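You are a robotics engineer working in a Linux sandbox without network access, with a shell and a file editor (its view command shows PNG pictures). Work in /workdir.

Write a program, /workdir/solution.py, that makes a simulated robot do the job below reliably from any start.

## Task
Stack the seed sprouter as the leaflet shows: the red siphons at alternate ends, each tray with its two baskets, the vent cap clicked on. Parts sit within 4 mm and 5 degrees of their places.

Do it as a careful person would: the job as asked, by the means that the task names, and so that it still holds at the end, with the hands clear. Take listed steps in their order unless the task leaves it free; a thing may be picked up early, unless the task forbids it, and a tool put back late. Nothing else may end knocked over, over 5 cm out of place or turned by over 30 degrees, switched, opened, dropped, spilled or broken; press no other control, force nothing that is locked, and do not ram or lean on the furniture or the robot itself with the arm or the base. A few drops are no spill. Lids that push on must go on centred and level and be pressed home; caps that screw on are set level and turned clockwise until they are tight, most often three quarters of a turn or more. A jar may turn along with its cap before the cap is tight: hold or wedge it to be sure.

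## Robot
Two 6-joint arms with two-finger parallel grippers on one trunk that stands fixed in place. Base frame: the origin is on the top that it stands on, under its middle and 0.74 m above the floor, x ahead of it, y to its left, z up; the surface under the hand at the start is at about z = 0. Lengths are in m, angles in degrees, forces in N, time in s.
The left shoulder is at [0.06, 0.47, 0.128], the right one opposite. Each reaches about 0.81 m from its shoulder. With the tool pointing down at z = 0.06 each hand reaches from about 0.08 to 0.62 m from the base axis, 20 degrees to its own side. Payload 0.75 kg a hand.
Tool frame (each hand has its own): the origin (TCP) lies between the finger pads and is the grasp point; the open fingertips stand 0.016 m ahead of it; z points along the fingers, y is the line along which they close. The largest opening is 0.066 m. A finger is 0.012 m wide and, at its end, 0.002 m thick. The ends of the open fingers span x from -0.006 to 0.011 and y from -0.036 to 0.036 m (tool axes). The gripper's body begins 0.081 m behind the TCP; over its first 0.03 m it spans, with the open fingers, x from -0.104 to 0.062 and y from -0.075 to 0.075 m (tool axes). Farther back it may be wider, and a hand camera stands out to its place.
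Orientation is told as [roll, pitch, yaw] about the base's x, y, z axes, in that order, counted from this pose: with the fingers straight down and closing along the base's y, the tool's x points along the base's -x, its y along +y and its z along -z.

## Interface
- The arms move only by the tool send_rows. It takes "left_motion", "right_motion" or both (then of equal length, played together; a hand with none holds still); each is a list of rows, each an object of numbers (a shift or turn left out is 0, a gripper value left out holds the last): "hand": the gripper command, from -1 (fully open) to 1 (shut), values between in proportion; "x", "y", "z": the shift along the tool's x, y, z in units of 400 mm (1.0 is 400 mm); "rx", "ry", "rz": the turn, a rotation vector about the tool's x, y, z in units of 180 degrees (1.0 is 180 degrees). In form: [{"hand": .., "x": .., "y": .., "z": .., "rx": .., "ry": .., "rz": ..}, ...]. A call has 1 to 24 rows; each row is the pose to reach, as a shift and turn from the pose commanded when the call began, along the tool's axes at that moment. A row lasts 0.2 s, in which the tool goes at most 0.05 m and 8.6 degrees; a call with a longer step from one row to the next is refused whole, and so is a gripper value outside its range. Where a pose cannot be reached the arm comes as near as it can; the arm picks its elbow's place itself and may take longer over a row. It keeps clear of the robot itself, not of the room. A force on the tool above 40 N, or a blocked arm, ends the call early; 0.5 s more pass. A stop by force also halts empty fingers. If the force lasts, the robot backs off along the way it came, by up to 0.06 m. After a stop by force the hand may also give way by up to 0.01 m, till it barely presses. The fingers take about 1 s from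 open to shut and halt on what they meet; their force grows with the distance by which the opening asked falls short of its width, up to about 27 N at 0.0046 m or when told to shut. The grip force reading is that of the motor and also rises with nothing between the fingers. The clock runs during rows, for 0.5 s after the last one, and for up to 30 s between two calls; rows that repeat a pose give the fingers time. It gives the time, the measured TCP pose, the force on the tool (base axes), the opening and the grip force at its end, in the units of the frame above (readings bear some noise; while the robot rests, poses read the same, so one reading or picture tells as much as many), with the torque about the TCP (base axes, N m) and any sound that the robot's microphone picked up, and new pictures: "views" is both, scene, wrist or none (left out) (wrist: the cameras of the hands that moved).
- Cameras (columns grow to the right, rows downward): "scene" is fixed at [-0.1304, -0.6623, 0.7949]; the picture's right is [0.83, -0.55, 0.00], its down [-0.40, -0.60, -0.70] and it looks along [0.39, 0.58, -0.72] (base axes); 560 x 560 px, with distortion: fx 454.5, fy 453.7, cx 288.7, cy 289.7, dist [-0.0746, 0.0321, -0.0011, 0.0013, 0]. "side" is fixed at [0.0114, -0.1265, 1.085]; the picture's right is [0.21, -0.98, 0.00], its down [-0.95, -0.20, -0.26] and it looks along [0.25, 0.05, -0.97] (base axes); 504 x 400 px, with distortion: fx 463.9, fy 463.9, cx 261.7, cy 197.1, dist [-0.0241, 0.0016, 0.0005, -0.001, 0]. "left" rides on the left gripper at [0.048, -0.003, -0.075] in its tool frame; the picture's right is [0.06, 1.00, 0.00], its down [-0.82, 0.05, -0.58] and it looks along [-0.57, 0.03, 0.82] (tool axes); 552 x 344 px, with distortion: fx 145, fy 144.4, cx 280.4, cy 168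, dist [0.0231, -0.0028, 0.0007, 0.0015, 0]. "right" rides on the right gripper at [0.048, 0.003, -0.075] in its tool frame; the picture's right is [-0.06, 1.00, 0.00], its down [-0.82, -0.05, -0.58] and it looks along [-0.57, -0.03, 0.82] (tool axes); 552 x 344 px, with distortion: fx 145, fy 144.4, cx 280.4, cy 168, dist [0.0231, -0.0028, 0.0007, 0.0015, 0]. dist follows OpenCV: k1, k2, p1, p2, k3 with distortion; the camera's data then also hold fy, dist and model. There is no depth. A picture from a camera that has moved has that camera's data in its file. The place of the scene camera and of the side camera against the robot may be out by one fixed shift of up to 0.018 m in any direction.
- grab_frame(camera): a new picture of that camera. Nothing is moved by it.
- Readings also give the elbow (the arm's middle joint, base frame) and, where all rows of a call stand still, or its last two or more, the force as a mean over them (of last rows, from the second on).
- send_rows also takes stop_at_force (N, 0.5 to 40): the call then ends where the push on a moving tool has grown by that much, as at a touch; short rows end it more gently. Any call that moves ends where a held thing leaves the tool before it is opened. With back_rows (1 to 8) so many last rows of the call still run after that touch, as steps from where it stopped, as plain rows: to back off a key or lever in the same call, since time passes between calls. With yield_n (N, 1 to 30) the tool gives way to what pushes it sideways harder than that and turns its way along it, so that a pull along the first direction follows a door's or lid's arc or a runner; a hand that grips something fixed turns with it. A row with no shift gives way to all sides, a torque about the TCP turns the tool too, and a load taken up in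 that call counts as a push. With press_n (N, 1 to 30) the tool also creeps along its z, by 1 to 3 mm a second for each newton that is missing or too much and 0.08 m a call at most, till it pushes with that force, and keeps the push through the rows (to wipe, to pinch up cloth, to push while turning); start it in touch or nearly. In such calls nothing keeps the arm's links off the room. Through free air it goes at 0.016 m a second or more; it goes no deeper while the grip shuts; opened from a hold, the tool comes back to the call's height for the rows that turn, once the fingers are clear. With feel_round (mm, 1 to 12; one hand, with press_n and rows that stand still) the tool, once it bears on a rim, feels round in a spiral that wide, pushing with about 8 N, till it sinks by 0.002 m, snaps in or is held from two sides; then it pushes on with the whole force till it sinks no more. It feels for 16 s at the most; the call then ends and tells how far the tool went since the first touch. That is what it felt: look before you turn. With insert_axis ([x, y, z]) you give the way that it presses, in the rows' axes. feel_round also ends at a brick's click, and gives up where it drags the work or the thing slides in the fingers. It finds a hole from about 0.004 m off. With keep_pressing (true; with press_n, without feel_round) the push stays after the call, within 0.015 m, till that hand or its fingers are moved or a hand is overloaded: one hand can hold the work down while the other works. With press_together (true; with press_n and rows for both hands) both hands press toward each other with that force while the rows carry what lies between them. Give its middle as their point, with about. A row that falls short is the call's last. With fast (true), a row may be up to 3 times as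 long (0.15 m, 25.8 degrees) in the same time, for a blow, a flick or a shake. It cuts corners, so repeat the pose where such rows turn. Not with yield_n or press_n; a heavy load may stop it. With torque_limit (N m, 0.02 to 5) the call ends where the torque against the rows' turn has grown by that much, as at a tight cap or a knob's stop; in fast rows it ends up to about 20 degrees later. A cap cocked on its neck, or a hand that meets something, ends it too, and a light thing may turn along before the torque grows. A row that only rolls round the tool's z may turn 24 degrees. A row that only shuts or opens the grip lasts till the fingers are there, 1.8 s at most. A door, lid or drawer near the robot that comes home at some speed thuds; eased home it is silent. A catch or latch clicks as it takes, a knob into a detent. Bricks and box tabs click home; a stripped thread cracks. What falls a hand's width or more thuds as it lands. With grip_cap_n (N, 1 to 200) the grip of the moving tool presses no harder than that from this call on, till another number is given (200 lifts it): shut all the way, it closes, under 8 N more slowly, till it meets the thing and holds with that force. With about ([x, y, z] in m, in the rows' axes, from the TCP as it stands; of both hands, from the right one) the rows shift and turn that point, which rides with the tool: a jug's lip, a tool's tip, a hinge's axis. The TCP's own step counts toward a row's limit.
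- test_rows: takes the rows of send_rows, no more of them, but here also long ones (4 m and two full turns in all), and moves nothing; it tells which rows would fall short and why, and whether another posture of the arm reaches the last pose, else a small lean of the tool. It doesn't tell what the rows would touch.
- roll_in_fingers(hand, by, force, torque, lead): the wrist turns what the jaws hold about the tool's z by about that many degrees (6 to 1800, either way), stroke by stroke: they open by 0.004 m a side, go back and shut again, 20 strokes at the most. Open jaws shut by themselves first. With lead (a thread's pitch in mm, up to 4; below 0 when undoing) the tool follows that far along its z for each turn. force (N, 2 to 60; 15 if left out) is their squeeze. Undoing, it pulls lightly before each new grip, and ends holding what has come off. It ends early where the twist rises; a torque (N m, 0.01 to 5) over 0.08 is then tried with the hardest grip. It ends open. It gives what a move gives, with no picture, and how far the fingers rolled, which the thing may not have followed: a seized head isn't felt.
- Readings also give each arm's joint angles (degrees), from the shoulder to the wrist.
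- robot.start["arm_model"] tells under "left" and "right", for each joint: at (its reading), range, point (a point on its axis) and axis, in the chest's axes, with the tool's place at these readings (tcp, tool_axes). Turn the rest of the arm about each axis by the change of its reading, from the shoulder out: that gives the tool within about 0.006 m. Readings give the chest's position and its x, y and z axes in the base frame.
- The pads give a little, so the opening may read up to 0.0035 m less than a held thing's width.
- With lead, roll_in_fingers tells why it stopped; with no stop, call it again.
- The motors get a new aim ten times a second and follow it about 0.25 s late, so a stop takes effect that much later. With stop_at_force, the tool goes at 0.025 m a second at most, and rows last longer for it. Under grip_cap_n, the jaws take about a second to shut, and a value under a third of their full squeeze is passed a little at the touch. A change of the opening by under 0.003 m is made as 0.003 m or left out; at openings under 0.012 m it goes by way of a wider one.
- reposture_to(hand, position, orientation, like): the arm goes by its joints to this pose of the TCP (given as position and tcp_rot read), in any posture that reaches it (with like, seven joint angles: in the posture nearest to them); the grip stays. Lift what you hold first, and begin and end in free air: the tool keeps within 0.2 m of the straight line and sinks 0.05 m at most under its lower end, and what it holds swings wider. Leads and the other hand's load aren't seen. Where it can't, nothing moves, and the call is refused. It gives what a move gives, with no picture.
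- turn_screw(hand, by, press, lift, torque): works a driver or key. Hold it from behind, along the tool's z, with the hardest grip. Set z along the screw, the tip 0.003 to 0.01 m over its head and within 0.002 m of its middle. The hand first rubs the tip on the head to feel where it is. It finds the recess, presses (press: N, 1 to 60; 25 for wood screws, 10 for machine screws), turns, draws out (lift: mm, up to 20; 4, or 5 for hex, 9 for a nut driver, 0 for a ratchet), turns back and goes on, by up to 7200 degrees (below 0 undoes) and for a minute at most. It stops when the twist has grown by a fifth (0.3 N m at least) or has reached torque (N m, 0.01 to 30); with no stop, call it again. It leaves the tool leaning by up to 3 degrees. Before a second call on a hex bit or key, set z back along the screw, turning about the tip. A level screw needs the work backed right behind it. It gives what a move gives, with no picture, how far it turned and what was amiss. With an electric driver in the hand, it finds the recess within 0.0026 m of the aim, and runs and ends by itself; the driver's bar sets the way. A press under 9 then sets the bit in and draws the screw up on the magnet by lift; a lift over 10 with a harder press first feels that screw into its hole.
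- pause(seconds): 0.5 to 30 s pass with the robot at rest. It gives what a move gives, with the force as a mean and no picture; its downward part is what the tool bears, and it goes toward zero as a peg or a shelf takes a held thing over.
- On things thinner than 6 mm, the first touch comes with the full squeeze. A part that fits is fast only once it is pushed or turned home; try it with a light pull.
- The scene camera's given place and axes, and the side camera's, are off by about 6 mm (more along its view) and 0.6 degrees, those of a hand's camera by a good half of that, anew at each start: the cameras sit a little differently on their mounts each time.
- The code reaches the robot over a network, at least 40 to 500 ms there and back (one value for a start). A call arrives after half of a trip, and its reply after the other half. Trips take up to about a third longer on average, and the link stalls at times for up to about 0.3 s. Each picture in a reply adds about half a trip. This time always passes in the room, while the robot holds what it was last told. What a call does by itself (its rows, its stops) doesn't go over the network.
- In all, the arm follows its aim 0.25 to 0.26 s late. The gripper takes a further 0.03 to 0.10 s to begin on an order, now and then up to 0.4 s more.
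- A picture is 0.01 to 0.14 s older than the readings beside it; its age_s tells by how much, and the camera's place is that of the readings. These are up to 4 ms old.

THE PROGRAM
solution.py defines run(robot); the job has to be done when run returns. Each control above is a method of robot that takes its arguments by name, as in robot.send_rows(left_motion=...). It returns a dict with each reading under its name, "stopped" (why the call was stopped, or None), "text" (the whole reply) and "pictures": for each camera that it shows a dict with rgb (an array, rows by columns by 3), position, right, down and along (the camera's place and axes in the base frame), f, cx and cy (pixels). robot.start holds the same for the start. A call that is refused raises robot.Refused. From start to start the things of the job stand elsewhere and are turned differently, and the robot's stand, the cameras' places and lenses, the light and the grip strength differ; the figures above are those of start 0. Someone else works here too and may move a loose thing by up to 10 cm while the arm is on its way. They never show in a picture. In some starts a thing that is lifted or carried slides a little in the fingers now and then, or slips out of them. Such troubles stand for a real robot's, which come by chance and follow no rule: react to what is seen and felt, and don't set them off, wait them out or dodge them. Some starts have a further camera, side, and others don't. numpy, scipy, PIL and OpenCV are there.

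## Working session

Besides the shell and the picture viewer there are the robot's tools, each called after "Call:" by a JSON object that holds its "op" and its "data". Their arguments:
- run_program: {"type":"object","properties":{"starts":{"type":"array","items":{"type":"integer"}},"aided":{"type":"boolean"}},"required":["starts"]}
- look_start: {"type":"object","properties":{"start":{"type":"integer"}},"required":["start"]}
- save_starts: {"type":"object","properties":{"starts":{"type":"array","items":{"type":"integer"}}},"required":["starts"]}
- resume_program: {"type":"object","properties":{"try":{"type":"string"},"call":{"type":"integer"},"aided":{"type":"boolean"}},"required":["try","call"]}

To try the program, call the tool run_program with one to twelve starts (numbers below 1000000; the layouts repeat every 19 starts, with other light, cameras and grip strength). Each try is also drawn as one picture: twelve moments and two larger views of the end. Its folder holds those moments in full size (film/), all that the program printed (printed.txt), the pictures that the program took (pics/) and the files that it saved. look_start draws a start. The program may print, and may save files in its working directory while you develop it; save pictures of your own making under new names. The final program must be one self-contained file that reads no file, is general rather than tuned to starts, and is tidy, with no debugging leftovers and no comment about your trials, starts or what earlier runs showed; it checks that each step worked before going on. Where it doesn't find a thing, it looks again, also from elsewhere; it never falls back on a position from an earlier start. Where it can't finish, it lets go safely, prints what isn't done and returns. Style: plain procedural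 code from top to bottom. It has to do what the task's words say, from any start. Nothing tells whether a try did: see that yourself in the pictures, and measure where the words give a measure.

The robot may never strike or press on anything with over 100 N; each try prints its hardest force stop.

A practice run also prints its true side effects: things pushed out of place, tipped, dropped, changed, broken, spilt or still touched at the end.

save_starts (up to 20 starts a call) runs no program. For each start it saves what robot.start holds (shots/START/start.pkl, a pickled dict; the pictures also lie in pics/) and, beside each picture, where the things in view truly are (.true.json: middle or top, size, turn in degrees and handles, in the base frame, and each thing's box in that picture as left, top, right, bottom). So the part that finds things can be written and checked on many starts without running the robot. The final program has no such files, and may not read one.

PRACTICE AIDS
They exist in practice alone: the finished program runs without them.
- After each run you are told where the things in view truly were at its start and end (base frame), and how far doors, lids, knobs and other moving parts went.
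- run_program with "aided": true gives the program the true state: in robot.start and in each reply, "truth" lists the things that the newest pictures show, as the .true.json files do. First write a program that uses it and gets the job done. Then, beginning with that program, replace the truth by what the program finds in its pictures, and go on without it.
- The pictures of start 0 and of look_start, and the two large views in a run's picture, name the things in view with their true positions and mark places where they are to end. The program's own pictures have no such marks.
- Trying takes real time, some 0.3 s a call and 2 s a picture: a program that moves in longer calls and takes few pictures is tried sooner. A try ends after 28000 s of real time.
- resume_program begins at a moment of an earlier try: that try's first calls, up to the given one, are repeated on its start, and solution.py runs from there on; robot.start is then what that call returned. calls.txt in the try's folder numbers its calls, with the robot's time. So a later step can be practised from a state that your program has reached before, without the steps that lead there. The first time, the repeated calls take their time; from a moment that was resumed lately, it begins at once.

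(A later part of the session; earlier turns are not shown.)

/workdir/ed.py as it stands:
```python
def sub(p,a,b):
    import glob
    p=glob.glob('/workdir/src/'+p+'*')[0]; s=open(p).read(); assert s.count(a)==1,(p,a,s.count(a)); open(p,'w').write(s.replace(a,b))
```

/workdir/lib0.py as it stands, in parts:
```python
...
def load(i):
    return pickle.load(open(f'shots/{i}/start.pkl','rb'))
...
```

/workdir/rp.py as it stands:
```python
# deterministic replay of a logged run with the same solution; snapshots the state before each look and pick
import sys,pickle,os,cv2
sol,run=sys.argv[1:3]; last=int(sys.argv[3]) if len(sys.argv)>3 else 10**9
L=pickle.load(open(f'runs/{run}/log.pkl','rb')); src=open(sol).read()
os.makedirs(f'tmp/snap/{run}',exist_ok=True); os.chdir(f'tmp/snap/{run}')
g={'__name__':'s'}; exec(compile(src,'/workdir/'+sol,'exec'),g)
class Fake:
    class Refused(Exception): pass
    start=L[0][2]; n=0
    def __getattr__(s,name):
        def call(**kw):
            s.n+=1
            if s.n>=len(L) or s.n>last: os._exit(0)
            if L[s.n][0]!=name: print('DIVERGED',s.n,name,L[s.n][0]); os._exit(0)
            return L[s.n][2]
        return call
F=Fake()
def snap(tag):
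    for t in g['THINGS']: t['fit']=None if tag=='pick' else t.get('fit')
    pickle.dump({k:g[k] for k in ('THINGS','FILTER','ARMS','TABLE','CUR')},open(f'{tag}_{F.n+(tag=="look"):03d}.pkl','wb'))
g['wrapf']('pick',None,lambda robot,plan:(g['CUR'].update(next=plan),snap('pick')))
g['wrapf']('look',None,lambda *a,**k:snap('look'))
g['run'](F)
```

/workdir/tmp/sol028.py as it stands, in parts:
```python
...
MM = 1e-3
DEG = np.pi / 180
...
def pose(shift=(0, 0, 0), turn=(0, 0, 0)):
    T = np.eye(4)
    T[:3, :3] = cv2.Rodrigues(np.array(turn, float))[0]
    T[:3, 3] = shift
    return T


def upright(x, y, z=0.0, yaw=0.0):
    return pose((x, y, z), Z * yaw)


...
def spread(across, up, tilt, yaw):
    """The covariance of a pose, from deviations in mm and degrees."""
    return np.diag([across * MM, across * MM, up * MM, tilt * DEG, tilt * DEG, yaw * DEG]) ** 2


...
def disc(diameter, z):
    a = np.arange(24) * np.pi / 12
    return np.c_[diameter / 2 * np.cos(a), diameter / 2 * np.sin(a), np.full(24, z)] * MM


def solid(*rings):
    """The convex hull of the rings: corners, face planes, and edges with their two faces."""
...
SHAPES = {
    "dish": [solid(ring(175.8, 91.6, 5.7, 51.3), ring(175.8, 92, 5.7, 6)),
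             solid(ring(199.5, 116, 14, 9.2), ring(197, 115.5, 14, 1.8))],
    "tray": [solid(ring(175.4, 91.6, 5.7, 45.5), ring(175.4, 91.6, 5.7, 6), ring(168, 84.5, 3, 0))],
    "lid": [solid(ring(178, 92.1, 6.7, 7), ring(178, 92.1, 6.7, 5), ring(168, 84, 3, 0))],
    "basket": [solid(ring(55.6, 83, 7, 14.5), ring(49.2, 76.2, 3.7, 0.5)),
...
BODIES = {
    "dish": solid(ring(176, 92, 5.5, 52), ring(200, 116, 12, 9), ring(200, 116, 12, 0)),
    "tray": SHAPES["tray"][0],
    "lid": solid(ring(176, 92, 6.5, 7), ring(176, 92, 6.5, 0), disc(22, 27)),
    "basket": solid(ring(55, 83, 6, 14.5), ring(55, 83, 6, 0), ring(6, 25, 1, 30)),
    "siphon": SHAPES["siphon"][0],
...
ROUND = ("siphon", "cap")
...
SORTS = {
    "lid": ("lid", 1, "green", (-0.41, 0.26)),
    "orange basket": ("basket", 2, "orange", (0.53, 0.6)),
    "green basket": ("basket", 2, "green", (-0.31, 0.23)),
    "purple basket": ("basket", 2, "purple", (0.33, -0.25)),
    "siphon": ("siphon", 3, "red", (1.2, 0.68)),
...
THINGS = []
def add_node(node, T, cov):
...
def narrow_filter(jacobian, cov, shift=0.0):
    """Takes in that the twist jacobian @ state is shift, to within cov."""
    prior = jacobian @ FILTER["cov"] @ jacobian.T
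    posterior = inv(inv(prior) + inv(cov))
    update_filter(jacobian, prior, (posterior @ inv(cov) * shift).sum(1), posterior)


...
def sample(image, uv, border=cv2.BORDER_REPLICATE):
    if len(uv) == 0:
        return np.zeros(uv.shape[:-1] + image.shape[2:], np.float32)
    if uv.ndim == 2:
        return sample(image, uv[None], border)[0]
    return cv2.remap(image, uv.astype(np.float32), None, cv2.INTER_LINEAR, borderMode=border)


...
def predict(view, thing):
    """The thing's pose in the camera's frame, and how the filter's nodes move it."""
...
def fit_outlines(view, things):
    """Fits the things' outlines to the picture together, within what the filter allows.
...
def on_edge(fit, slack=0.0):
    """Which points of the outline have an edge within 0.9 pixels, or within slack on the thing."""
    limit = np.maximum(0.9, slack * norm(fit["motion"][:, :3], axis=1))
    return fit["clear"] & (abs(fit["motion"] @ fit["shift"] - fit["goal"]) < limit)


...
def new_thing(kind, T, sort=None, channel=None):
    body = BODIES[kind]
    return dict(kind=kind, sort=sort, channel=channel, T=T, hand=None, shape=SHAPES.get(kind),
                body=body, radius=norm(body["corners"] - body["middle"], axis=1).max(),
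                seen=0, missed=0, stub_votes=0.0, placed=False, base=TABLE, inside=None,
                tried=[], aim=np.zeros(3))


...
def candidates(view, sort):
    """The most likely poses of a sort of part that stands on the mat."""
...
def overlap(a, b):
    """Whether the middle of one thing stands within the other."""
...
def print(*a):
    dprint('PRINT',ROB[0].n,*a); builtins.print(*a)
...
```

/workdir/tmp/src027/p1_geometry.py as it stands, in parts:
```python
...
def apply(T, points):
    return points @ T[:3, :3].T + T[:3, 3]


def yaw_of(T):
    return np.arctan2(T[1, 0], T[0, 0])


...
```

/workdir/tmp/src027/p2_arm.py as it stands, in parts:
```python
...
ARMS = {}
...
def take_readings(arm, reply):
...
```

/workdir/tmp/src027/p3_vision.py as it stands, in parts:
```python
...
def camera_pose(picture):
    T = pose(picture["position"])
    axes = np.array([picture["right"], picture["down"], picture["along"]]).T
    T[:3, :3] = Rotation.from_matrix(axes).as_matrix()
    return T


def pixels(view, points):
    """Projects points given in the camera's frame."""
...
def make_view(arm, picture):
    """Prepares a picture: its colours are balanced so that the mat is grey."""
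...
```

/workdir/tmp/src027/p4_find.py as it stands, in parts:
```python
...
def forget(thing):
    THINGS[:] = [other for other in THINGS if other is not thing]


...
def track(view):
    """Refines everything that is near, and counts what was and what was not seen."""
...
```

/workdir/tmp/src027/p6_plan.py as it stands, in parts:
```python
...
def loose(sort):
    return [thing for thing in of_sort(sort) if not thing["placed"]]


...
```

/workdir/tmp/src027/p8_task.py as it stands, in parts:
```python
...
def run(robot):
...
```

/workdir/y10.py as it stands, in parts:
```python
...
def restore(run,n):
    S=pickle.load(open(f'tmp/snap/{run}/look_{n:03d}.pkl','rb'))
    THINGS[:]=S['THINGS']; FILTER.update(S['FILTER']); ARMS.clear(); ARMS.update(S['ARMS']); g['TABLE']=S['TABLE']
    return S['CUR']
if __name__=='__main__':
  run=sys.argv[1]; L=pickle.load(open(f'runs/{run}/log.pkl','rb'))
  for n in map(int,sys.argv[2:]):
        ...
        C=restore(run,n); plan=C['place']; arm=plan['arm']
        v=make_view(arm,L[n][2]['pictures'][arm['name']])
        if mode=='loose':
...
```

Call:
{"op": "run_program", "data": {"starts": [88,89,90,87], "aided": true}}

```text
start 88: the program ran to its end; ended at 293 s after 155 calls; force stops 0; side effects: none; picture: runs/028_start88/film.png
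truly, at the start (base frame, m): sprouter dish middle [0.336, -0.013, 0.026], turned -88.0 degrees; sprouter tray middle [0.208, 0.215, 0.023], turned -75.0 degrees; siphon cap middle [0.314, 0.14, 0.015], turned -73.0 degrees; green seed basket middle [0.524, 0.288, 0.015], turned 127.0 degrees; green seed basket middle [0.648, 0.089, 0.015], turned -88.0 degrees; sprouter tray middle [0.145, -0.235, 0.023], turned -120.0 degrees; siphon cap middle [0.214, 0.051, 0.015], turned -104.0 degrees; orange seed basket middle [0.526, 0.039, 0.015], turned 4.0 degrees; orange seed basket middle [0.468, -0.082, 0.015], turned 83.0 degrees; sprouter tray middle [0.401, 0.196, 0.023], turned -95.0 degrees; siphon cap middle [0.208, -0.051, 0.015], turned -74.0 degrees; purple seed basket middle [0.438, -0.192, 0.015], turned 21.0 degrees; purple seed basket middle [0.459, -0.311, 0.015], turned -13.0 degrees; sprouter lid middle [0.313, -0.282, 0.014], turned -73.0 degrees; vent cap middle [0.141, -0.093, 0.011], turned -67.0 degrees; sprouter leaflet middle [0.626, -0.285, 0.133], turned -91.0 degrees
truly, at the end (base frame, m): sprouter dish middle [0.336, -0.013, 0.026], turned -88.0 degrees; sprouter tray middle [0.208, 0.215, 0.023], turned -75.0 degrees; siphon cap middle [0.314, 0.14, 0.015], turned -73.0 degrees; green seed basket middle [0.524, 0.288, 0.015], turned 127.0 degrees; green seed basket middle [0.648, 0.089, 0.015], turned -88.0 degrees; sprouter tray middle [0.145, -0.235, 0.023], turned -120.0 degrees; siphon cap middle [0.214, 0.051, 0.015], turned -104.0 degrees; orange seed basket middle [0.526, 0.039, 0.015], turned 4.0 degrees; orange seed basket middle [0.468, -0.082, 0.015], turned 83.0 degrees; sprouter tray middle [0.401, 0.196, 0.023], turned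 -95.0 degrees; siphon cap middle [0.208, -0.051, 0.015], turned -74.0 degrees; purple seed basket middle [0.438, -0.192, 0.015], turned 21.0 degrees; purple seed basket middle [0.459, -0.311, 0.015], turned -13.0 degrees; sprouter lid middle [0.31, -0.283, 0.014], turned -74.0 degrees; vent cap middle [0.236, -0.032, 0.011], turned 104.0 degrees
Not stacked: tray, green basket, green basket, siphon, tray, orange basket, orange basket, siphon, tray, purple basket, purple basket, siphon, lid, vent cap

start 89: the program ran to its end; ended at 336 s after 160 calls; force stops 0; side effects: none; picture: runs/028_start89/film.png
truly, at the start (base frame, m): sprouter dish middle [0.312, 0.024, 0.026], turned -88.0 degrees; sprouter tray middle [0.068, 0.244, 0.023], turned 158.0 degrees; siphon cap middle [0.217, 0.187, 0.015], turned 135.0 degrees; green seed basket middle [0.53, 0.312, 0.015], turned 115.0 degrees; green seed basket middle [0.544, 0.16, 0.015], turned 84.0 degrees; sprouter tray middle [0.197, -0.264, 0.023], turned 95.0 degrees; siphon cap middle [0.105, 0.085, 0.015], turned 163.0 degrees; orange seed basket middle [0.445, 0.139, 0.015], turned -11.0 degrees; orange seed basket middle [0.432, 0.017, 0.015], turned 6.0 degrees; sprouter tray middle [0.32, 0.293, 0.023], turned -84.0 degrees; siphon cap middle [0.11, 0.027, 0.015], turned 20.0 degrees; purple seed basket middle [0.433, -0.194, 0.015], turned 4.0 degrees; purple seed basket middle [0.368, -0.38, 0.015], turned -118.0 degrees; sprouter lid middle [0.319, -0.182, 0.014], turned -89.0 degrees; vent cap middle [0.177, -0.075, 0.011], turned 119.0 degrees; sprouter leaflet middle [0.59, -0.208, 0.133], turned -87.0 degrees
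truly, at the end (base frame, m): sprouter dish middle [0.312, 0.024, 0.026], turned -88.0 degrees; sprouter tray middle [0.068, 0.244, 0.023], turned 158.0 degrees; siphon cap middle [0.217, 0.187, 0.015], turned 135.0 degrees; green seed basket middle [0.53, 0.312, 0.015], turned 115.0 degrees; green seed basket middle [0.544, 0.16, 0.015], turned 84.0 degrees; sprouter tray middle [0.197, -0.264, 0.023], turned 95.0 degrees; siphon cap middle [0.105, 0.085, 0.015], turned 163.0 degrees; orange seed basket middle [0.445, 0.139, 0.015], turned -11.0 degrees; orange seed basket middle [0.432, 0.017, 0.015], turned 6.0 degrees; sprouter tray middle [0.32, 0.293, 0.023], turned -84.0 degrees; siphon cap middle [0.11, 0.027, 0.015], turned 20.0 degrees; purple seed basket middle [0.433, -0.194, 0.015], turned 4.0 degrees; purple seed basket middle [0.368, -0.38, 0.015], turned -118.0 degrees; sprouter lid middle [0.318, -0.181, 0.014], turned -89.0 degrees; vent cap middle [0.176, 0.026, 0.016], turned 176.0 degrees; sprouter leaflet middle [0.59, -0.208, 0.133], turned -87.0 degrees
Not stacked: tray, green basket, green basket, siphon, tray, orange basket, orange basket, siphon, tray, purple basket, purple basket, siphon, lid, vent cap

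start 90: the program ran to its end; ended at 335 s after 142 calls; force stops 0; side effects: none; picture: runs/028_start90/film.png
truly, at the start (base frame, m): sprouter dish middle [0.272, -0.082, 0.026], turned -93.0 degrees; sprouter tray middle [0.135, 0.122, 0.023], turned -17.0 degrees; siphon cap middle [0.135, -0.042, 0.015], turned 69.0 degrees; green seed basket middle [0.479, 0.226, 0.015], turned 151.0 degrees; green seed basket middle [0.42, 0.105, 0.015], turned -12.0 degrees; sprouter tray middle [0.203, -0.307, 0.023], turned -83.0 degrees; siphon cap middle [0.168, -0.084, 0.015], turned -173.0 degrees; orange seed basket middle [0.411, -0.005, 0.015], turned -103.0 degrees; orange seed basket middle [0.402, -0.131, 0.015], turned 4.0 degrees; sprouter tray middle [0.296, 0.148, 0.023], turned -88.0 degrees; siphon cap middle [0.161, -0.178, 0.015], turned 148.0 degrees; purple seed basket middle [0.42, -0.245, 0.015], turned -1.0 degrees; purple seed basket middle [0.327, -0.46, 0.015], turned -123.0 degrees; sprouter lid middle [0.327, -0.29, 0.014], turned -90.0 degrees; vent cap middle [0.073, -0.225, 0.011], turned 180.0 degrees; sprouter leaflet middle [0.58, -0.359, 0.133], turned -92.0 degrees
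truly, at the end (base frame, m): sprouter dish middle [0.272, -0.082, 0.026], turned -93.0 degrees; sprouter tray middle [0.135, 0.122, 0.023], turned -17.0 degrees; siphon cap middle [0.135, -0.042, 0.015], turned 69.0 degrees; green seed basket middle [0.479, 0.226, 0.015], turned 151.0 degrees; green seed basket middle [0.42, 0.105, 0.015], turned -12.0 degrees; sprouter tray middle [0.203, -0.307, 0.023], turned -83.0 degrees; siphon cap middle [0.168, -0.084, 0.015], turned -173.0 degrees; orange seed basket middle [0.411, -0.005, 0.015], turned -103.0 degrees; orange seed basket middle [0.402, -0.131, 0.015], turned 4.0 degrees; sprouter tray middle [0.296, 0.148, 0.023], turned -88.0 degrees; siphon cap middle [0.161, -0.178, 0.015], turned 148.0 degrees; purple seed basket middle [0.42, -0.245, 0.015], turned -1.0 degrees; purple seed basket middle [0.327, -0.46, 0.015], turned -123.0 degrees; sprouter lid middle [0.33, -0.291, 0.014], turned -91.0 degrees; vent cap middle [0.043, -0.185, 0.016], turned 57.0 degrees; sprouter leaflet middle [0.58, -0.359, 0.133], turned -92.0 degrees
Not stacked: tray, green basket, green basket, siphon, tray, orange basket, orange basket, siphon, tray, purple basket, purple basket, siphon, lid, vent cap

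start 87: the program ran to its end; ended at 284 s after 146 calls; force stops 0; side effects: none; picture: runs/028_start87/film.png
truly, at the start (base frame, m): sprouter dish middle [0.265, -0.028, 0.026], turned -82.0 degrees; sprouter tray middle [0.108, 0.216, 0.023], turned 175.0 degrees; siphon cap middle [0.017, 0.093, 0.015], turned 29.0 degrees; green seed basket middle [0.264, 0.427, 0.015], turned 52.0 degrees; green seed basket middle [0.484, 0.107, 0.015], turned -69.0 degrees; sprouter tray middle [0.028, -0.259, 0.023], turned -171.0 degrees; siphon cap middle [0.137, -0.039, 0.015], turned 142.0 degrees; orange seed basket middle [0.386, 0.059, 0.015], turned 4.0 degrees; orange seed basket middle [0.393, -0.082, 0.015], turned 1.0 degrees; sprouter tray middle [0.275, 0.2, 0.023], turned -94.0 degrees; siphon cap middle [0.136, 0.081, 0.015], turned -24.0 degrees; purple seed basket middle [0.331, -0.209, 0.015], turned -15.0 degrees; purple seed basket middle [0.346, -0.321, 0.015], turned 158.0 degrees; sprouter lid middle [0.212, -0.286, 0.014], turned -95.0 degrees; vent cap middle [0.084, -0.111, 0.011], turned -19.0 degrees; sprouter leaflet middle [0.541, -0.304, 0.133], turned -90.0 degrees
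truly, at the end (base frame, m): sprouter dish middle [0.265, -0.028, 0.026], turned -82.0 degrees; sprouter tray middle [0.108, 0.216, 0.023], turned 175.0 degrees; siphon cap middle [0.017, 0.093, 0.015], turned 29.0 degrees; green seed basket middle [0.264, 0.427, 0.015], turned 52.0 degrees; green seed basket middle [0.484, 0.107, 0.015], turned -69.0 degrees; sprouter tray middle [0.028, -0.259, 0.023], turned -171.0 degrees; siphon cap middle [0.137, -0.039, 0.015], turned 142.0 degrees; orange seed basket middle [0.386, 0.059, 0.015], turned 4.0 degrees; orange seed basket middle [0.393, -0.082, 0.015], turned 1.0 degrees; sprouter tray middle [0.275, 0.2, 0.023], turned -94.0 degrees; siphon cap middle [0.136, 0.081, 0.015], turned -24.0 degrees; purple seed basket middle [0.331, -0.209, 0.015], turned -15.0 degrees; purple seed basket middle [0.346, -0.321, 0.015], turned 158.0 degrees; sprouter lid middle [0.211, -0.284, 0.014], turned -95.0 degrees; vent cap middle [0.045, -0.136, 0.011], turned -90.0 degrees; sprouter leaflet middle [0.541, -0.304, 0.133], turned -90.0 degrees
Not stacked: tray, green basket, green basket, siphon, tray, orange basket, orange basket, siphon, tray, purple basket, purple basket, siphon, lid, vent cap
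```

```bash
cd /workdir; for s in 88 89 90 87; do echo == $s; grep -h "PICK\|trouble\|FOUND\|NONE\|NOPLAN\|CRASH\|!!" runs/028_start$s/dbg.txt | cut -c1-150; done
```

```text
== 88
PICK vent cap [0.148, -0.094, -0.0] right 0 0 cost 0.0 call 42 t 92.8
  trouble the vent cap has slipped [([0.213, -0.088, 0.011], 180)]
   FOUND vent cap [[0.214, -0.092, 0.0]]
PICK lid [0.318, -0.284, 0.0] right 0 0 cost 0.0 call 65 t 136.9
  trouble the lid has slipped [([0.312, -0.282, 0.014], 0)]
   FOUND lid [[0.316, -0.284, 0.0]]
PICK vent cap [0.217, -0.088, 0.0] right 0 0 cost 0.0 call 85 t 174.8
  trouble the vent cap has slipped [([0.236, -0.082, 0.011], 180)]
   FOUND vent cap [[0.242, -0.084, 0.0]]
PICK vent cap [0.239, -0.083, -0.0] right 0 -8 cost 0.6 call 102 t 200.9
  trouble the vent cap has slipped [([0.236, -0.081, 0.011], 180)]
   FOUND vent cap [[0.241, -0.082, 0.0]]
PICK lid [0.313, -0.285, 0.0] right 0 0 cost 0.0 call 119 t 230.9
  trouble the lid has slipped [([0.31, -0.283, 0.014], 0)]
   FOUND lid [[0.31, -0.285, 0.0]]
PICK vent cap [0.24, -0.082, 0.0] right 0 8 cost 0.6 call 135 t 256.4
  trouble the vent cap has slipped [([0.236, -0.032, 0.011], 0)]
   FOUND vent cap [[0.244, -0.033, 0.0]]
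== 89
PICK vent cap [0.165, -0.074, -0.0] right 0 0 cost 0.0 call 40 t 80.5
  trouble the vent cap has slipped [([0.18, -0.088, 0.011], 0)]
   FOUND vent cap [[0.169, -0.086, 0.0]]
PICK lid [0.306, -0.183, 0.0] right 0 0 cost 0.0 call 57 t 130.0
  trouble the lid has slipped [([0.32, -0.182, 0.014], 0)]
   FOUND lid [[0.309, -0.18, 0.0]]
PICK vent cap [0.168, -0.088, 0.0] right 0 0 cost 0.0 call 77 t 164.6
  trouble the vent cap has slipped [([0.171, -0.034, 0.011], 180)]
   FOUND vent cap [[0.16, -0.034, 0.0]]
PICK vent cap [0.158, -0.034, -0.0] left 0 0 cost 0.0 call 95 t 197.2
  trouble the vent cap has slipped [([0.173, -0.005, 0.011], 180)]
   FOUND vent cap [[0.16, -0.006, 0.0]]
PICK lid [0.305, -0.185, 0.0] right 0 0 cost 0.0 call 116 t 246.2
  trouble the lid has slipped [([0.318, -0.181, 0.014], 0)]
   FOUND lid [[0.3, -0.19, 0.0]]
PICK vent cap [0.159, -0.007, 0.0] left 0 0 cost 0.0 call 134 t 277.2
  trouble the vent cap has slipped [([0.176, 0.026, 0.016], 90)]
   FOUND vent cap [[0.164, 0.03, 0.0]]
== 90
PICK vent cap [0.075, -0.221, -0.0] right 0 0 cost 0.0 call 40 t 78.0
  trouble the vent cap has slipped [([0.08, -0.246, 0.016], 90)]
   FOUND vent cap [[0.083, -0.247, 0.0]]
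PICK lid [0.327, -0.286, 0.0] right 0 0 cost 0.0 call 66 t 149.1
   !! call 77 send_rows ['stopped in row 5 (right hand): the held thing left the tool; the commanded pose is now the measured one']
  trouble the right arm was stopped on its way [([0.33, -0.29, 0.014], 0)]
   FOUND lid [[0.336, -0.287, 0.0]]
PICK vent cap [0.08, -0.247, -0.0] right 0 0 cost 0.1 call 82 t 184.9
  trouble the vent cap is not where it was [([0.08, -0.246, 0.016], 90)]
   FOUND vent cap [[0.079, -0.246, 0.0]]
PICK vent cap [0.078, -0.247, 0.0] right 0 0 cost 0.1 call 93 t 213.4
  trouble the fingers did not close on the vent cap [([0.08, -0.249, 0.017], 100)]
PICK lid [0.328, -0.287, 0.0] right 0 0 cost 0.0 call 105 t 241.3
  trouble the lid has slipped [([0.33, -0.291, 0.014], 0)]
   FOUND lid [[0.328, -0.293, 0.0]]
PICK vent cap [0.077, -0.246, 0.0] right 0 -8 cost 4.3 call 123 t 272.6
  trouble the vent cap is not where it was [([0.043, -0.185, 0.016], 90)]
   FOUND vent cap [[0.033, -0.174, 0.0]]
== 87
PICK vent cap [0.074, -0.106, -0.0] right 0 -8 cost 0.2 call 40 t 79.2
  trouble the vent cap has slipped [([0.019, -0.163, 0.011], 180)]
   FOUND vent cap [[0.011, -0.155, 0.0]]
PICK lid [0.198, -0.283, 0.0] right 150 0 cost 0.0 call 59 t 133.9
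  trouble the lid has slipped [([0.21, -0.285, 0.014], 0)]
   FOUND lid [[0.204, -0.282, 0.0]]
PICK vent cap [0.009, -0.157, -0.0] right 0 8 cost 0.8 call 75 t 161.0
  trouble the vent cap has slipped [([0.042, -0.158, 0.011], 180)]
   FOUND vent cap [[0.036, -0.15, 0.0]]
PICK vent cap [0.033, -0.152, -0.0] right 0 8 cost 0.8 call 92 t 190.7
  trouble the vent cap has slipped [([0.074, -0.155, 0.011], 180)]
   FOUND vent cap [[0.066, -0.148, 0.0]]
PICK lid [0.198, -0.283, 0.0] right 150 0 cost 0.0 call 109 t 218.0
  trouble the lid has slipped [([0.211, -0.284, 0.014], 0)]
   FOUND lid [[0.204, -0.287, 0.0]]
PICK vent cap [0.063, -0.15, 0.0] right 0 0 cost 0.8 call 125 t 245.3
  trouble the vent cap has slipped [([0.045, -0.136, 0.011], 180)]
   FOUND vent cap [[0.036, -0.129, 0.0]]
```

```bash
cd /workdir; export OMP_NUM_THREADS=1; cat > z2.py <<'E'
import pickle,cv2,numpy as np
from y10 import *
def crops(run):
    L=pickle.load(open(f'runs/{run}/log.pkl','rb')); out=[]
    for k in range(42,len(L)):
        r=L[k][2]
        if not r.get('pictures'): continue
        pic=list(r['pictures'].values())[0]
        c=[t for t in r.get('truth',[]) if t['name']=='vent cap']
        if not c: continue
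        p=apply(inv(camera_pose(pic)),np.array(c[0]['centre']))
        if norm(p)>0.2 or p[2]<0.02: continue
        uv=pixels(dict(lens=pic),p)
        im=cv2.getRectSubPix(pic['rgb'],(80,80),(float(uv[0]),float(uv[1])))
        im=cv2.resize(im[...,::-1],None,fx=2,fy=2,interpolation=cv2.INTER_CUBIC)
        cv2.putText(im,f'{run[-2:]} {k} t{c[0]["tilt"]}',(3,14),0,0.45,(0,255,0)); out.append(im)
    return out
ims=sum((crops(f'028_start{s}') for s in (88,89,90,87)),[])
print(len(ims))
ims=ims[:72]; ims+=[ims[0]*0]*(-len(ims)%9)
cv2.imwrite('tmp/fallen.png',np.vstack([np.hstack(ims[i:i+9]) for i in range(0,len(ims),9)]))
E
python z2.py
```

```text
57
```

View /workdir/tmp/fallen.png

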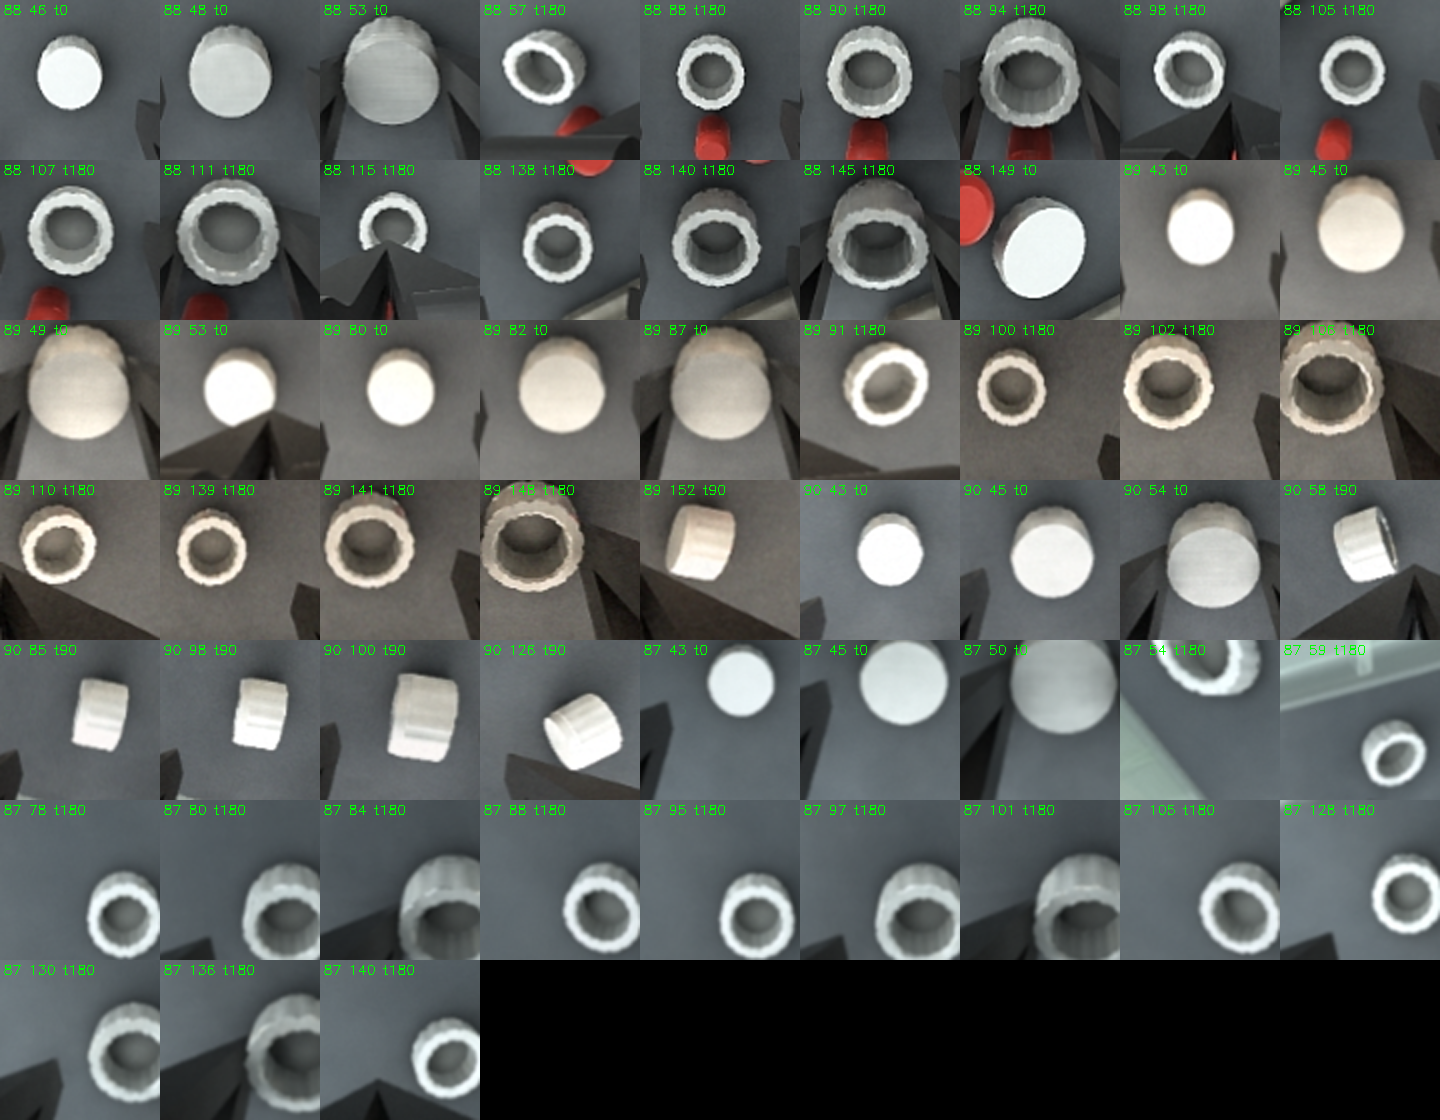

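```bash
cd /workdir; export OMP_NUM_THREADS=1; (for s in 88 89; do python rp.py tmp/sol028.py 028_start$s >/dev/null; done; python rp.py tmp/sol027.py 027_start88 > /dev/null) & (for s in 90 87; do python rp.py tmp/sol028.py 028_start$s >/dev/null; done;  python rp.py tmp/sol027.py 027_start90 700 >/dev/null) &
cd /workdir; python - <<'E'
from ed import sub
sub('p1','''ROUND = ("siphon", "cap")
''','''ROUND = ("siphon", "cap")
# A round part that falls may land on its side or upside down. Each such posture counts as a
# kind of its own; this is the part's pose in it.
FALLEN = {
    "lying siphon": pose(np.array([-14.5, 0, 9.5]) * MM, Y * np.pi / 2),
    "lying cap": pose(np.array([-10, 0, 16]) * MM, Y * np.pi / 2),
    "upturned siphon": pose(Z * 29 * MM, Y * np.pi),
    "upturned cap": pose(Z * 20 * MM, Y * np.pi),
}
BODIES.update({kind: solid(apply(T, BODIES[kind.split()[1]]["corners"])) for kind, T in FALLEN.items()})
SHAPES.update({kind: [BODIES[kind]] for kind in FALLEN})
''')
sub('p4','''def looks_right(view, thing, T):''','''def is_reversed(view, thing, T):
    """Whether a round part at T shows its dark bore where its top should be, or the other way round."""
    kind = SORTS[thing["sort"]][0]
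    if kind not in ROUND:
        return False
    radius, _, height = BODIES[kind]["corners"].max(0)
    T = T @ FALLEN.get(thing["kind"], np.eye(4))
    eye = inv(T)[:3, 3] - Z * height / 2
    end = np.vstack([0 * X, disc(1.64 * radius / MM, 0)]) + Z * height * (eye[2] > 0)
    uv = pixels(view, apply(T, end))
    if abs(eye[2]) < 0.4 * norm(eye) or sample(view["free"], uv, cv2.BORDER_CONSTANT).min() < 0.99:
        return False
    red = sample(view["rgb"], uv)[:, 0]
    return (red[0] < 0.75 * np.median(red[1:])) == (eye[2] > 0)


def looks_right(view, thing, T):''')
sub('p4','''def discover(view, sort):
    """Gives the parts of a sort that the view shows and that are not yet known."""
    kind, _, channel, _ = SORTS[sort]
    found = []
    for T in candidates(view, sort):
        thing = new_thing(kind, T, sort, channel)
        thing["doubt"] = spread(3, 0.05, 0.02, 3)
        if any(overlap(thing, other) for other in THINGS):
            continue
        for fit in fit_outlines(view, [thing])[0]:
            relative = fit["T"] @ pose(fit["shift"][:3], fit["shift"][3:6])
            if fit["support"] > 0.68 and fit["share"] > 0.55 and looks_right(view, thing, relative):
                add_node(thing, T, spread(100, 0.05, 0.02, 60))
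                jacobian = predict(view, thing)[1][[0, 1, 5]]
                narrow_filter(jacobian, np.diag([4 * MM, 4 * MM, 4 * DEG]) ** 2)
                THINGS.append(thing)
                found.append(thing)
    return found
''','''def postures(sort, T):
    """The things that a part near T may be: once a round one has got lost, it may have fallen over."""
    kind, _, channel, _ = SORTS[sort]
    ways = [(kind, 0)]
    if kind in ROUND and sort in LAST_SEEN:
        ways += [("upturned " + kind, 0)] + [("lying " + kind, yaw * DEG) for yaw in range(0, 360, 15)]
    return [new_thing(kind, T @ upright(0, 0, 0, yaw), sort, channel) for kind, yaw in ways]


def likeness(view, thing):
    """How well the view shows a thing that is not yet known; 0 if it does not."""
    if any(overlap(thing, other) for other in THINGS):
        return 0
    thing["doubt"] = spread(3, 0.05, 0.02, 3)
    for fit in fit_outlines(view, [thing])[0]:
        T = fit["T"] @ pose(fit["shift"][:3], fit["shift"][3:6])
        if fit["support"] > 0.68 and fit["share"] > 0.55 and looks_right(view, thing, T):
            return on_edge(fit).mean() - 0.05 * (thing["kind"] in FALLEN) - 0.3 * is_reversed(view, thing, T)
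    return 0


def discover(view, sort):
    """Gives the parts of a sort that the view shows and that are not yet known."""
    found = []
    for T in candidates(view, sort):
        score, thing = max(((likeness(view, thing), thing) for thing in postures(sort, T)), key=lambda pair: pair[0])
        if score > 0:
            add_node(thing, thing["T"], spread(100, 0.05, 0.02, 60))
            jacobian = predict(view, thing)[1][[0, 1, 5]]
            narrow_filter(jacobian, np.diag([4 * MM, 4 * MM, 4 * DEG]) ** 2)
            THINGS.append(thing)
            found.append(thing)
    return found
''')
sub('p7','''LAST_SEEN = {}
''','')
sub('p4','''# ---------------------------------------------------------------- finding things
''','''# ---------------------------------------------------------------- finding things

# For each sort of which a part has got lost: where that was.
LAST_SEEN = {}

''')
E
wait; ls tmp/snap/028_start87 | grep -c look
```

```text
30
```

```bash
cd /workdir; export OMP_NUM_THREADS=1; cat > z4.py <<'E'
from y10 import *
import time
NAMES={'siphon cap':'siphon','vent cap':'vent cap'}
verbose='-v' in sys.argv
for run in [a for a in sys.argv[1:] if a!='-v']:
    L=pickle.load(open(f'runs/{run}/log.pkl','rb'))
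    for f in sorted(glob.glob(f'tmp/snap/{run}/look_*.pkl')):
        n=int(f[-7:-4])
        if n>=len(L) or not L[n][2].get('pictures'): continue
        name,pic=list(L[n][2]['pictures'].items())[0]
        for tr in L[n][2].get('truth',[]):
            if tr['name'] not in NAMES or tr['centre'][2]>0.02: continue
            p=apply(inv(camera_pose(pic)),np.array(tr['centre']))
            if norm(p)>(0.3 if tr['tilt']>20 else 0.16) or p[2]<0.5*norm(p): continue
            C=restore(run,n); arm=ARMS[name]; sort=NAMES[tr['name']]
            take_readings(arm,L[n][2])
            if arm['held'] or arm['width']<0.03 and norm(p)<0.12: continue
            for t in loose(sort):
                if norm(t['T'][:2,3]-tr['centre'][:2])<0.04: forget(t)
            v=make_view(arm,pic); track(v); LAST_SEEN[sort]=0
            t0=time.time()
            if verbose:
                for T in candidates(v,sort):
                    if norm(T[:2,3]-tr['centre'][:2])<0.04:
                        sc=sorted(((round(likeness(v,t),2),t['kind'][:3],round(yaw_of(t['T'])/DEG)) for t in postures(sort,T)),reverse=True)
                        print('      ',(T[:2,3]*1e3).round(),[(float(a),b,c) for a,b,c in sc[:6] if a])
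            found=discover(v,sort); track(v)
            print(run,n,sort,'tilt',tr['tilt'],'yaw',tr['yaw'],tr['centre'][:2],'dist %.2f'%norm(p),'->',[(t['kind'],(t['T'][:2,3]*1e3).round().tolist(),round(yaw_of(t['T'])/DEG),t['fit'] and round(float(t['fit']['support']),2)) for t in found],'%.1fs'%(time.time()-t0),flush=True)
E
python z4.py 027_start88 027_start89 > tmp/a.txt & python z4.py 028_start88 028_start89 028_start90 028_start87 > tmp/b.txt; wait; cut -c5-170 tmp/a.txt
```

```text
start88 80 siphon tilt 0 yaw -73.0 [0.314, 0.14] dist 0.15 -> [] 0.8s
start88 197 siphon tilt 0 yaw -73.0 [0.314, 0.14] dist 0.16 -> [('siphon', [316.0, 132.0], 0, 1.0)] 1.6s
start88 199 siphon tilt 0 yaw -73.0 [0.314, 0.14] dist 0.12 -> [('siphon', [316.0, 132.0], -1, 1.0)] 0.7s
start88 213 siphon tilt 90 yaw -27.0 [0.308, 0.126] dist 0.22 -> [('lying siphon', [309.0, 119.0], -120, 0.89)] 1.1s
start88 217 siphon tilt 90 yaw -27.0 [0.308, 0.126] dist 0.27 -> [('siphon', [310.0, 117.0], 1, 0.81)] 0.9s
start88 222 siphon tilt 90 yaw -27.0 [0.308, 0.126] dist 0.15 -> [('lying siphon', [309.0, 119.0], -118, 1.0)] 1.1s
start88 226 siphon tilt 90 yaw -27.0 [0.308, 0.126] dist 0.22 -> [('lying siphon', [309.0, 118.0], -118, 1.0)] 0.6s
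start88 230 siphon tilt 90 yaw -27.0 [0.308, 0.126] dist 0.27 -> [('siphon', [310.0, 117.0], 0, 0.84)] 0.7s
start88 236 siphon tilt 90 yaw -27.0 [0.308, 0.126] dist 0.16 -> [('lying siphon', [310.0, 118.0], -118, 1.0)] 1.2s
start88 238 siphon tilt 90 yaw -27.0 [0.308, 0.126] dist 0.13 -> [('lying siphon', [310.0, 118.0], -117, 1.0)] 0.7s
start88 250 siphon tilt 90 yaw -29.0 [0.307, 0.125] dist 0.15 -> [('lying siphon', [309.0, 117.0], -121, 1.0), ('lying siphon', [309.0, 118.0], 62, 0.7)] 0.7s
start88 254 siphon tilt 90 yaw -29.0 [0.307, 0.125] dist 0.22 -> [('lying siphon', [308.0, 117.0], -120, 1.0)] 0.7s
start88 258 siphon tilt 90 yaw -29.0 [0.307, 0.125] dist 0.27 -> [('siphon', [309.0, 116.0], 2, 0.94)] 0.6s
start88 263 siphon tilt 90 yaw -29.0 [0.307, 0.125] dist 0.15 -> [('lying siphon', [309.0, 118.0], -119, 1.0)] 0.7s
start88 267 siphon tilt 90 yaw -29.0 [0.307, 0.125] dist 0.22 -> [('lying siphon', [308.0, 116.0], -112, 0.88)] 0.6s
start88 271 siphon tilt 90 yaw -29.0 [0.307, 0.125] dist 0.27 -> [('siphon', [309.0, 116.0], -1, 0.89)] 0.7s
start88 276 siphon tilt 90 yaw -29.0 [0.307, 0.125] dist 0.15 -> [('lying siphon', [309.0, 117.0], -119, 1.0), ('upturned siphon', [208.0, -54.0], 0, 0.84)] 1.5s
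start88 280 siphon tilt 90 yaw -29.0 [0.307, 0.125] dist 0.22 -> [('lying siphon', [308.0, 117.0], -122, 1.0)] 0.9s
start88 284 siphon tilt 90 yaw -29.0 [0.307, 0.125] dist 0.28 -> [('siphon', [309.0, 116.0], 1, 0.9)] 1.0s
start88 289 siphon tilt 90 yaw -29.0 [0.307, 0.125] dist 0.15 -> [('lying siphon', [309.0, 117.0], -119, 0.93)] 1.0s
start88 293 siphon tilt 90 yaw -29.0 [0.307, 0.125] dist 0.22 -> [('lying siphon', [308.0, 117.0], -116, 1.0)] 1.0s
start88 297 siphon tilt 90 yaw -29.0 [0.307, 0.125] dist 0.27 -> [('siphon', [309.0, 116.0], 0, 1.0)] 0.8s
start88 302 siphon tilt 90 yaw -29.0 [0.307, 0.125] dist 0.15 -> [('lying siphon', [309.0, 118.0], -119, 1.0)] 1.0s
start88 306 siphon tilt 90 yaw -29.0 [0.307, 0.125] dist 0.22 -> [('lying siphon', [308.0, 117.0], -116, 1.0)] 1.1s
start88 310 siphon tilt 90 yaw -29.0 [0.307, 0.125] dist 0.27 -> [('lying siphon', [309.0, 117.0], -124, 1.0)] 1.0s
start88 315 siphon tilt 90 yaw -29.0 [0.307, 0.125] dist 0.15 -> [('lying siphon', [309.0, 118.0], -120, 1.0), ('upturned siphon', [208.0, -54.0], 2, 0.92)] 1.4s
start88 319 siphon tilt 90 yaw -29.0 [0.307, 0.125] dist 0.22 -> [('lying siphon', [308.0, 117.0], -123, 1.0)] 1.0s
start88 323 siphon tilt 90 yaw -29.0 [0.307, 0.125] dist 0.28 -> [('siphon', [309.0, 115.0], -2, 0.93)] 0.8s
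start88 328 siphon tilt 90 yaw -29.0 [0.307, 0.125] dist 0.15 -> [('lying siphon', [309.0, 117.0], -120, 1.0)] 1.0s
start89 175 siphon tilt 0 yaw 163.0 [0.105, 0.085] dist 0.15 -> [('siphon', [97.0, 86.0], -1, 1.0)] 0.8s
start89 175 siphon tilt 0 yaw 20.0 [0.11, 0.027] dist 0.15 -> [('siphon', [103.0, 26.0], 1, 1.0)] 0.8s
start89 177 siphon tilt 0 yaw 163.0 [0.105, 0.085] dist 0.11 -> [('siphon', [97.0, 84.0], 0, 1.0)] 1.2s
start89 177 siphon tilt 0 yaw 20.0 [0.11, 0.027] dist 0.11 -> [('siphon', [103.0, 26.0], 0, 1.0), ('siphon', [103.0, 27.0], 2, 1.0)] 1.8s
start89 190 siphon tilt 90 yaw 64.0 [0.231, -0.026] dist 0.29 -> [] 0.8s
start89 194 siphon tilt 90 yaw 64.0 [0.231, -0.026] dist 0.28 -> [('lying siphon', [226.0, -27.0], -24, 0.93)] 1.7s
start89 196 siphon tilt 90 yaw 64.0 [0.231, -0.026] dist 0.18 -> [('lying siphon', [223.0, -26.0], 155, 1.0), ('siphon', [208.0, 186.0], 1, 1.0)] 1.5s
start89 200 siphon tilt 90 yaw 64.0 [0.231, -0.026] dist 0.22 -> [('lying siphon', [224.0, -25.0], 152, 1.0)] 1.2s
start89 203 siphon tilt 90 yaw 64.0 [0.231, -0.026] dist 0.25 -> [('lying siphon', [224.0, -26.0], 155, 1.0), ('upturned siphon', [97.0, 81.0], 0, 1.0)] 1.4s
start89 205 siphon tilt 90 yaw 64.0 [0.231, -0.026] dist 0.25 -> [('lying siphon', [224.0, -27.0], 156, 0.92)] 1.0s
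start89 219 siphon tilt 90 yaw 64.0 [0.231, -0.026] dist 0.28 -> [] 0.4s
start89 262 siphon tilt 0 yaw 163.0 [0.105, 0.085] dist 0.15 -> [('siphon', [97.0, 83.0], 0, 1.0), ('lying siphon', [224.0, -27.0], 149, 0.78), ('lying siphon', [228.
start89 262 siphon tilt 90 yaw 64.0 [0.231, -0.026] dist 0.24 -> [('lying siphon', [224.0, -26.0], 152, 1.0), ('lying siphon', [227.0, -28.0], -28, 1.0)] 1.8s
start89 264 siphon tilt 0 yaw 163.0 [0.105, 0.085] dist 0.11 -> [('siphon', [98.0, 84.0], -1, 1.0), ('siphon', [98.0, 83.0], -2, 1.0), ('lying siphon', [227.0, -27.0]
start89 264 siphon tilt 90 yaw 64.0 [0.231, -0.026] dist 0.22 -> [('lying siphon', [227.0, -27.0], -27, 0.87)] 2.5s
start89 273 siphon tilt 90 yaw 64.0 [0.231, -0.026] dist 0.21 -> [] 0.3s
start89 290 siphon tilt 90 yaw 64.0 [0.231, -0.026] dist 0.22 -> [('lying siphon', [223.0, -26.0], 153, 0.89)] 1.0s
start89 292 siphon tilt 90 yaw 64.0 [0.231, -0.026] dist 0.29 -> [] 0.2s
start89 296 siphon tilt 90 yaw 64.0 [0.231, -0.026] dist 0.28 -> [('lying siphon', [226.0, -27.0], -22, 0.92)] 1.2s
start89 298 siphon tilt 90 yaw 64.0 [0.231, -0.026] dist 0.18 -> [('lying siphon', [224.0, -26.0], 153, 1.0)] 1.2s
start89 302 siphon tilt 90 yaw 64.0 [0.231, -0.026] dist 0.22 -> [('lying siphon', [224.0, -26.0], 151, 0.94)] 0.9s
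start89 305 siphon tilt 90 yaw 64.0 [0.231, -0.026] dist 0.25 -> [('lying siphon', [224.0, -26.0], 151, 1.0)] 1.4s
start89 307 siphon tilt 90 yaw 64.0 [0.231, -0.026] dist 0.25 -> [('lying siphon', [224.0, -27.0], 155, 0.93)] 1.0s
start89 321 siphon tilt 90 yaw 64.0 [0.231, -0.026] dist 0.28 -> [] 0.4s
start89 382 siphon tilt 90 yaw 64.0 [0.231, -0.026] dist 0.24 -> [] 1.0s
start89 385 siphon tilt 90 yaw 64.0 [0.231, -0.026] dist 0.27 -> [] 1.0s
start89 389 siphon tilt 90 yaw 64.0 [0.231, -0.026] dist 0.29 -> [] 0.8s
start89 393 siphon tilt 90 yaw 64.0 [0.231, -0.026] dist 0.28 -> [('lying siphon', [224.0, -26.0], 154, 1.0), ('upturned siphon', [205.0, 182.0], 0, 0.94)] 1.6s
start89 395 siphon tilt 90 yaw 64.0 [0.231, -0.026] dist 0.18 -> [('lying siphon', [223.0, -27.0], 153, 1.0)] 0.8s
start89 400 siphon tilt 90 yaw 64.0 [0.231, -0.026] dist 0.22 -> [('lying siphon', [223.0, -26.0], 155, 1.0)] 0.8s
start89 404 siphon tilt 90 yaw 64.0 [0.231, -0.026] dist 0.25 -> [('lying siphon', [224.0, -27.0], 156, 1.0)] 1.2s
start89 406 siphon tilt 90 yaw 64.0 [0.231, -0.026] dist 0.25 -> [('lying siphon', [223.0, -27.0], 153, 1.0)] 0.7s
start89 420 siphon tilt 90 yaw 64.0 [0.231, -0.026] dist 0.28 -> [] 0.3s
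start89 464 siphon tilt 90 yaw 64.0 [0.231, -0.026] dist 0.28 -> [] 0.4s
start89 499 siphon tilt 90 yaw 64.0 [0.231, -0.026] dist 0.27 -> [] 0.8s
start89 503 siphon tilt 0 yaw 135.0 [0.217, 0.187] dist 0.16 -> [('siphon', [208.0, 187.0], 1, 0.96)] 0.5s
start89 505 siphon tilt 0 yaw 135.0 [0.217, 0.187] dist 0.12 -> [('siphon', [207.0, 187.0], 0, 1.0)] 0.6s
start89 534 siphon tilt 90 yaw 64.0 [0.231, -0.026] dist 0.30 -> [] 0.5s
start89 606 siphon tilt 90 yaw 64.0 [0.231, -0.026] dist 0.29 -> [] 0.2s
start89 637 siphon tilt 90 yaw 64.0 [0.231, -0.026] dist 0.25 -> [] 0.2s
start89 653 siphon tilt 90 yaw 64.0 [0.231, -0.026] dist 0.30 -> [('lying siphon', [223.0, -26.0], 153, 1.0)] 1.1s
start89 664 siphon tilt 90 yaw 64.0 [0.231, -0.026] dist 0.25 -> [('lying siphon', [224.0, -26.0], 152, 1.0)] 0.8s
```

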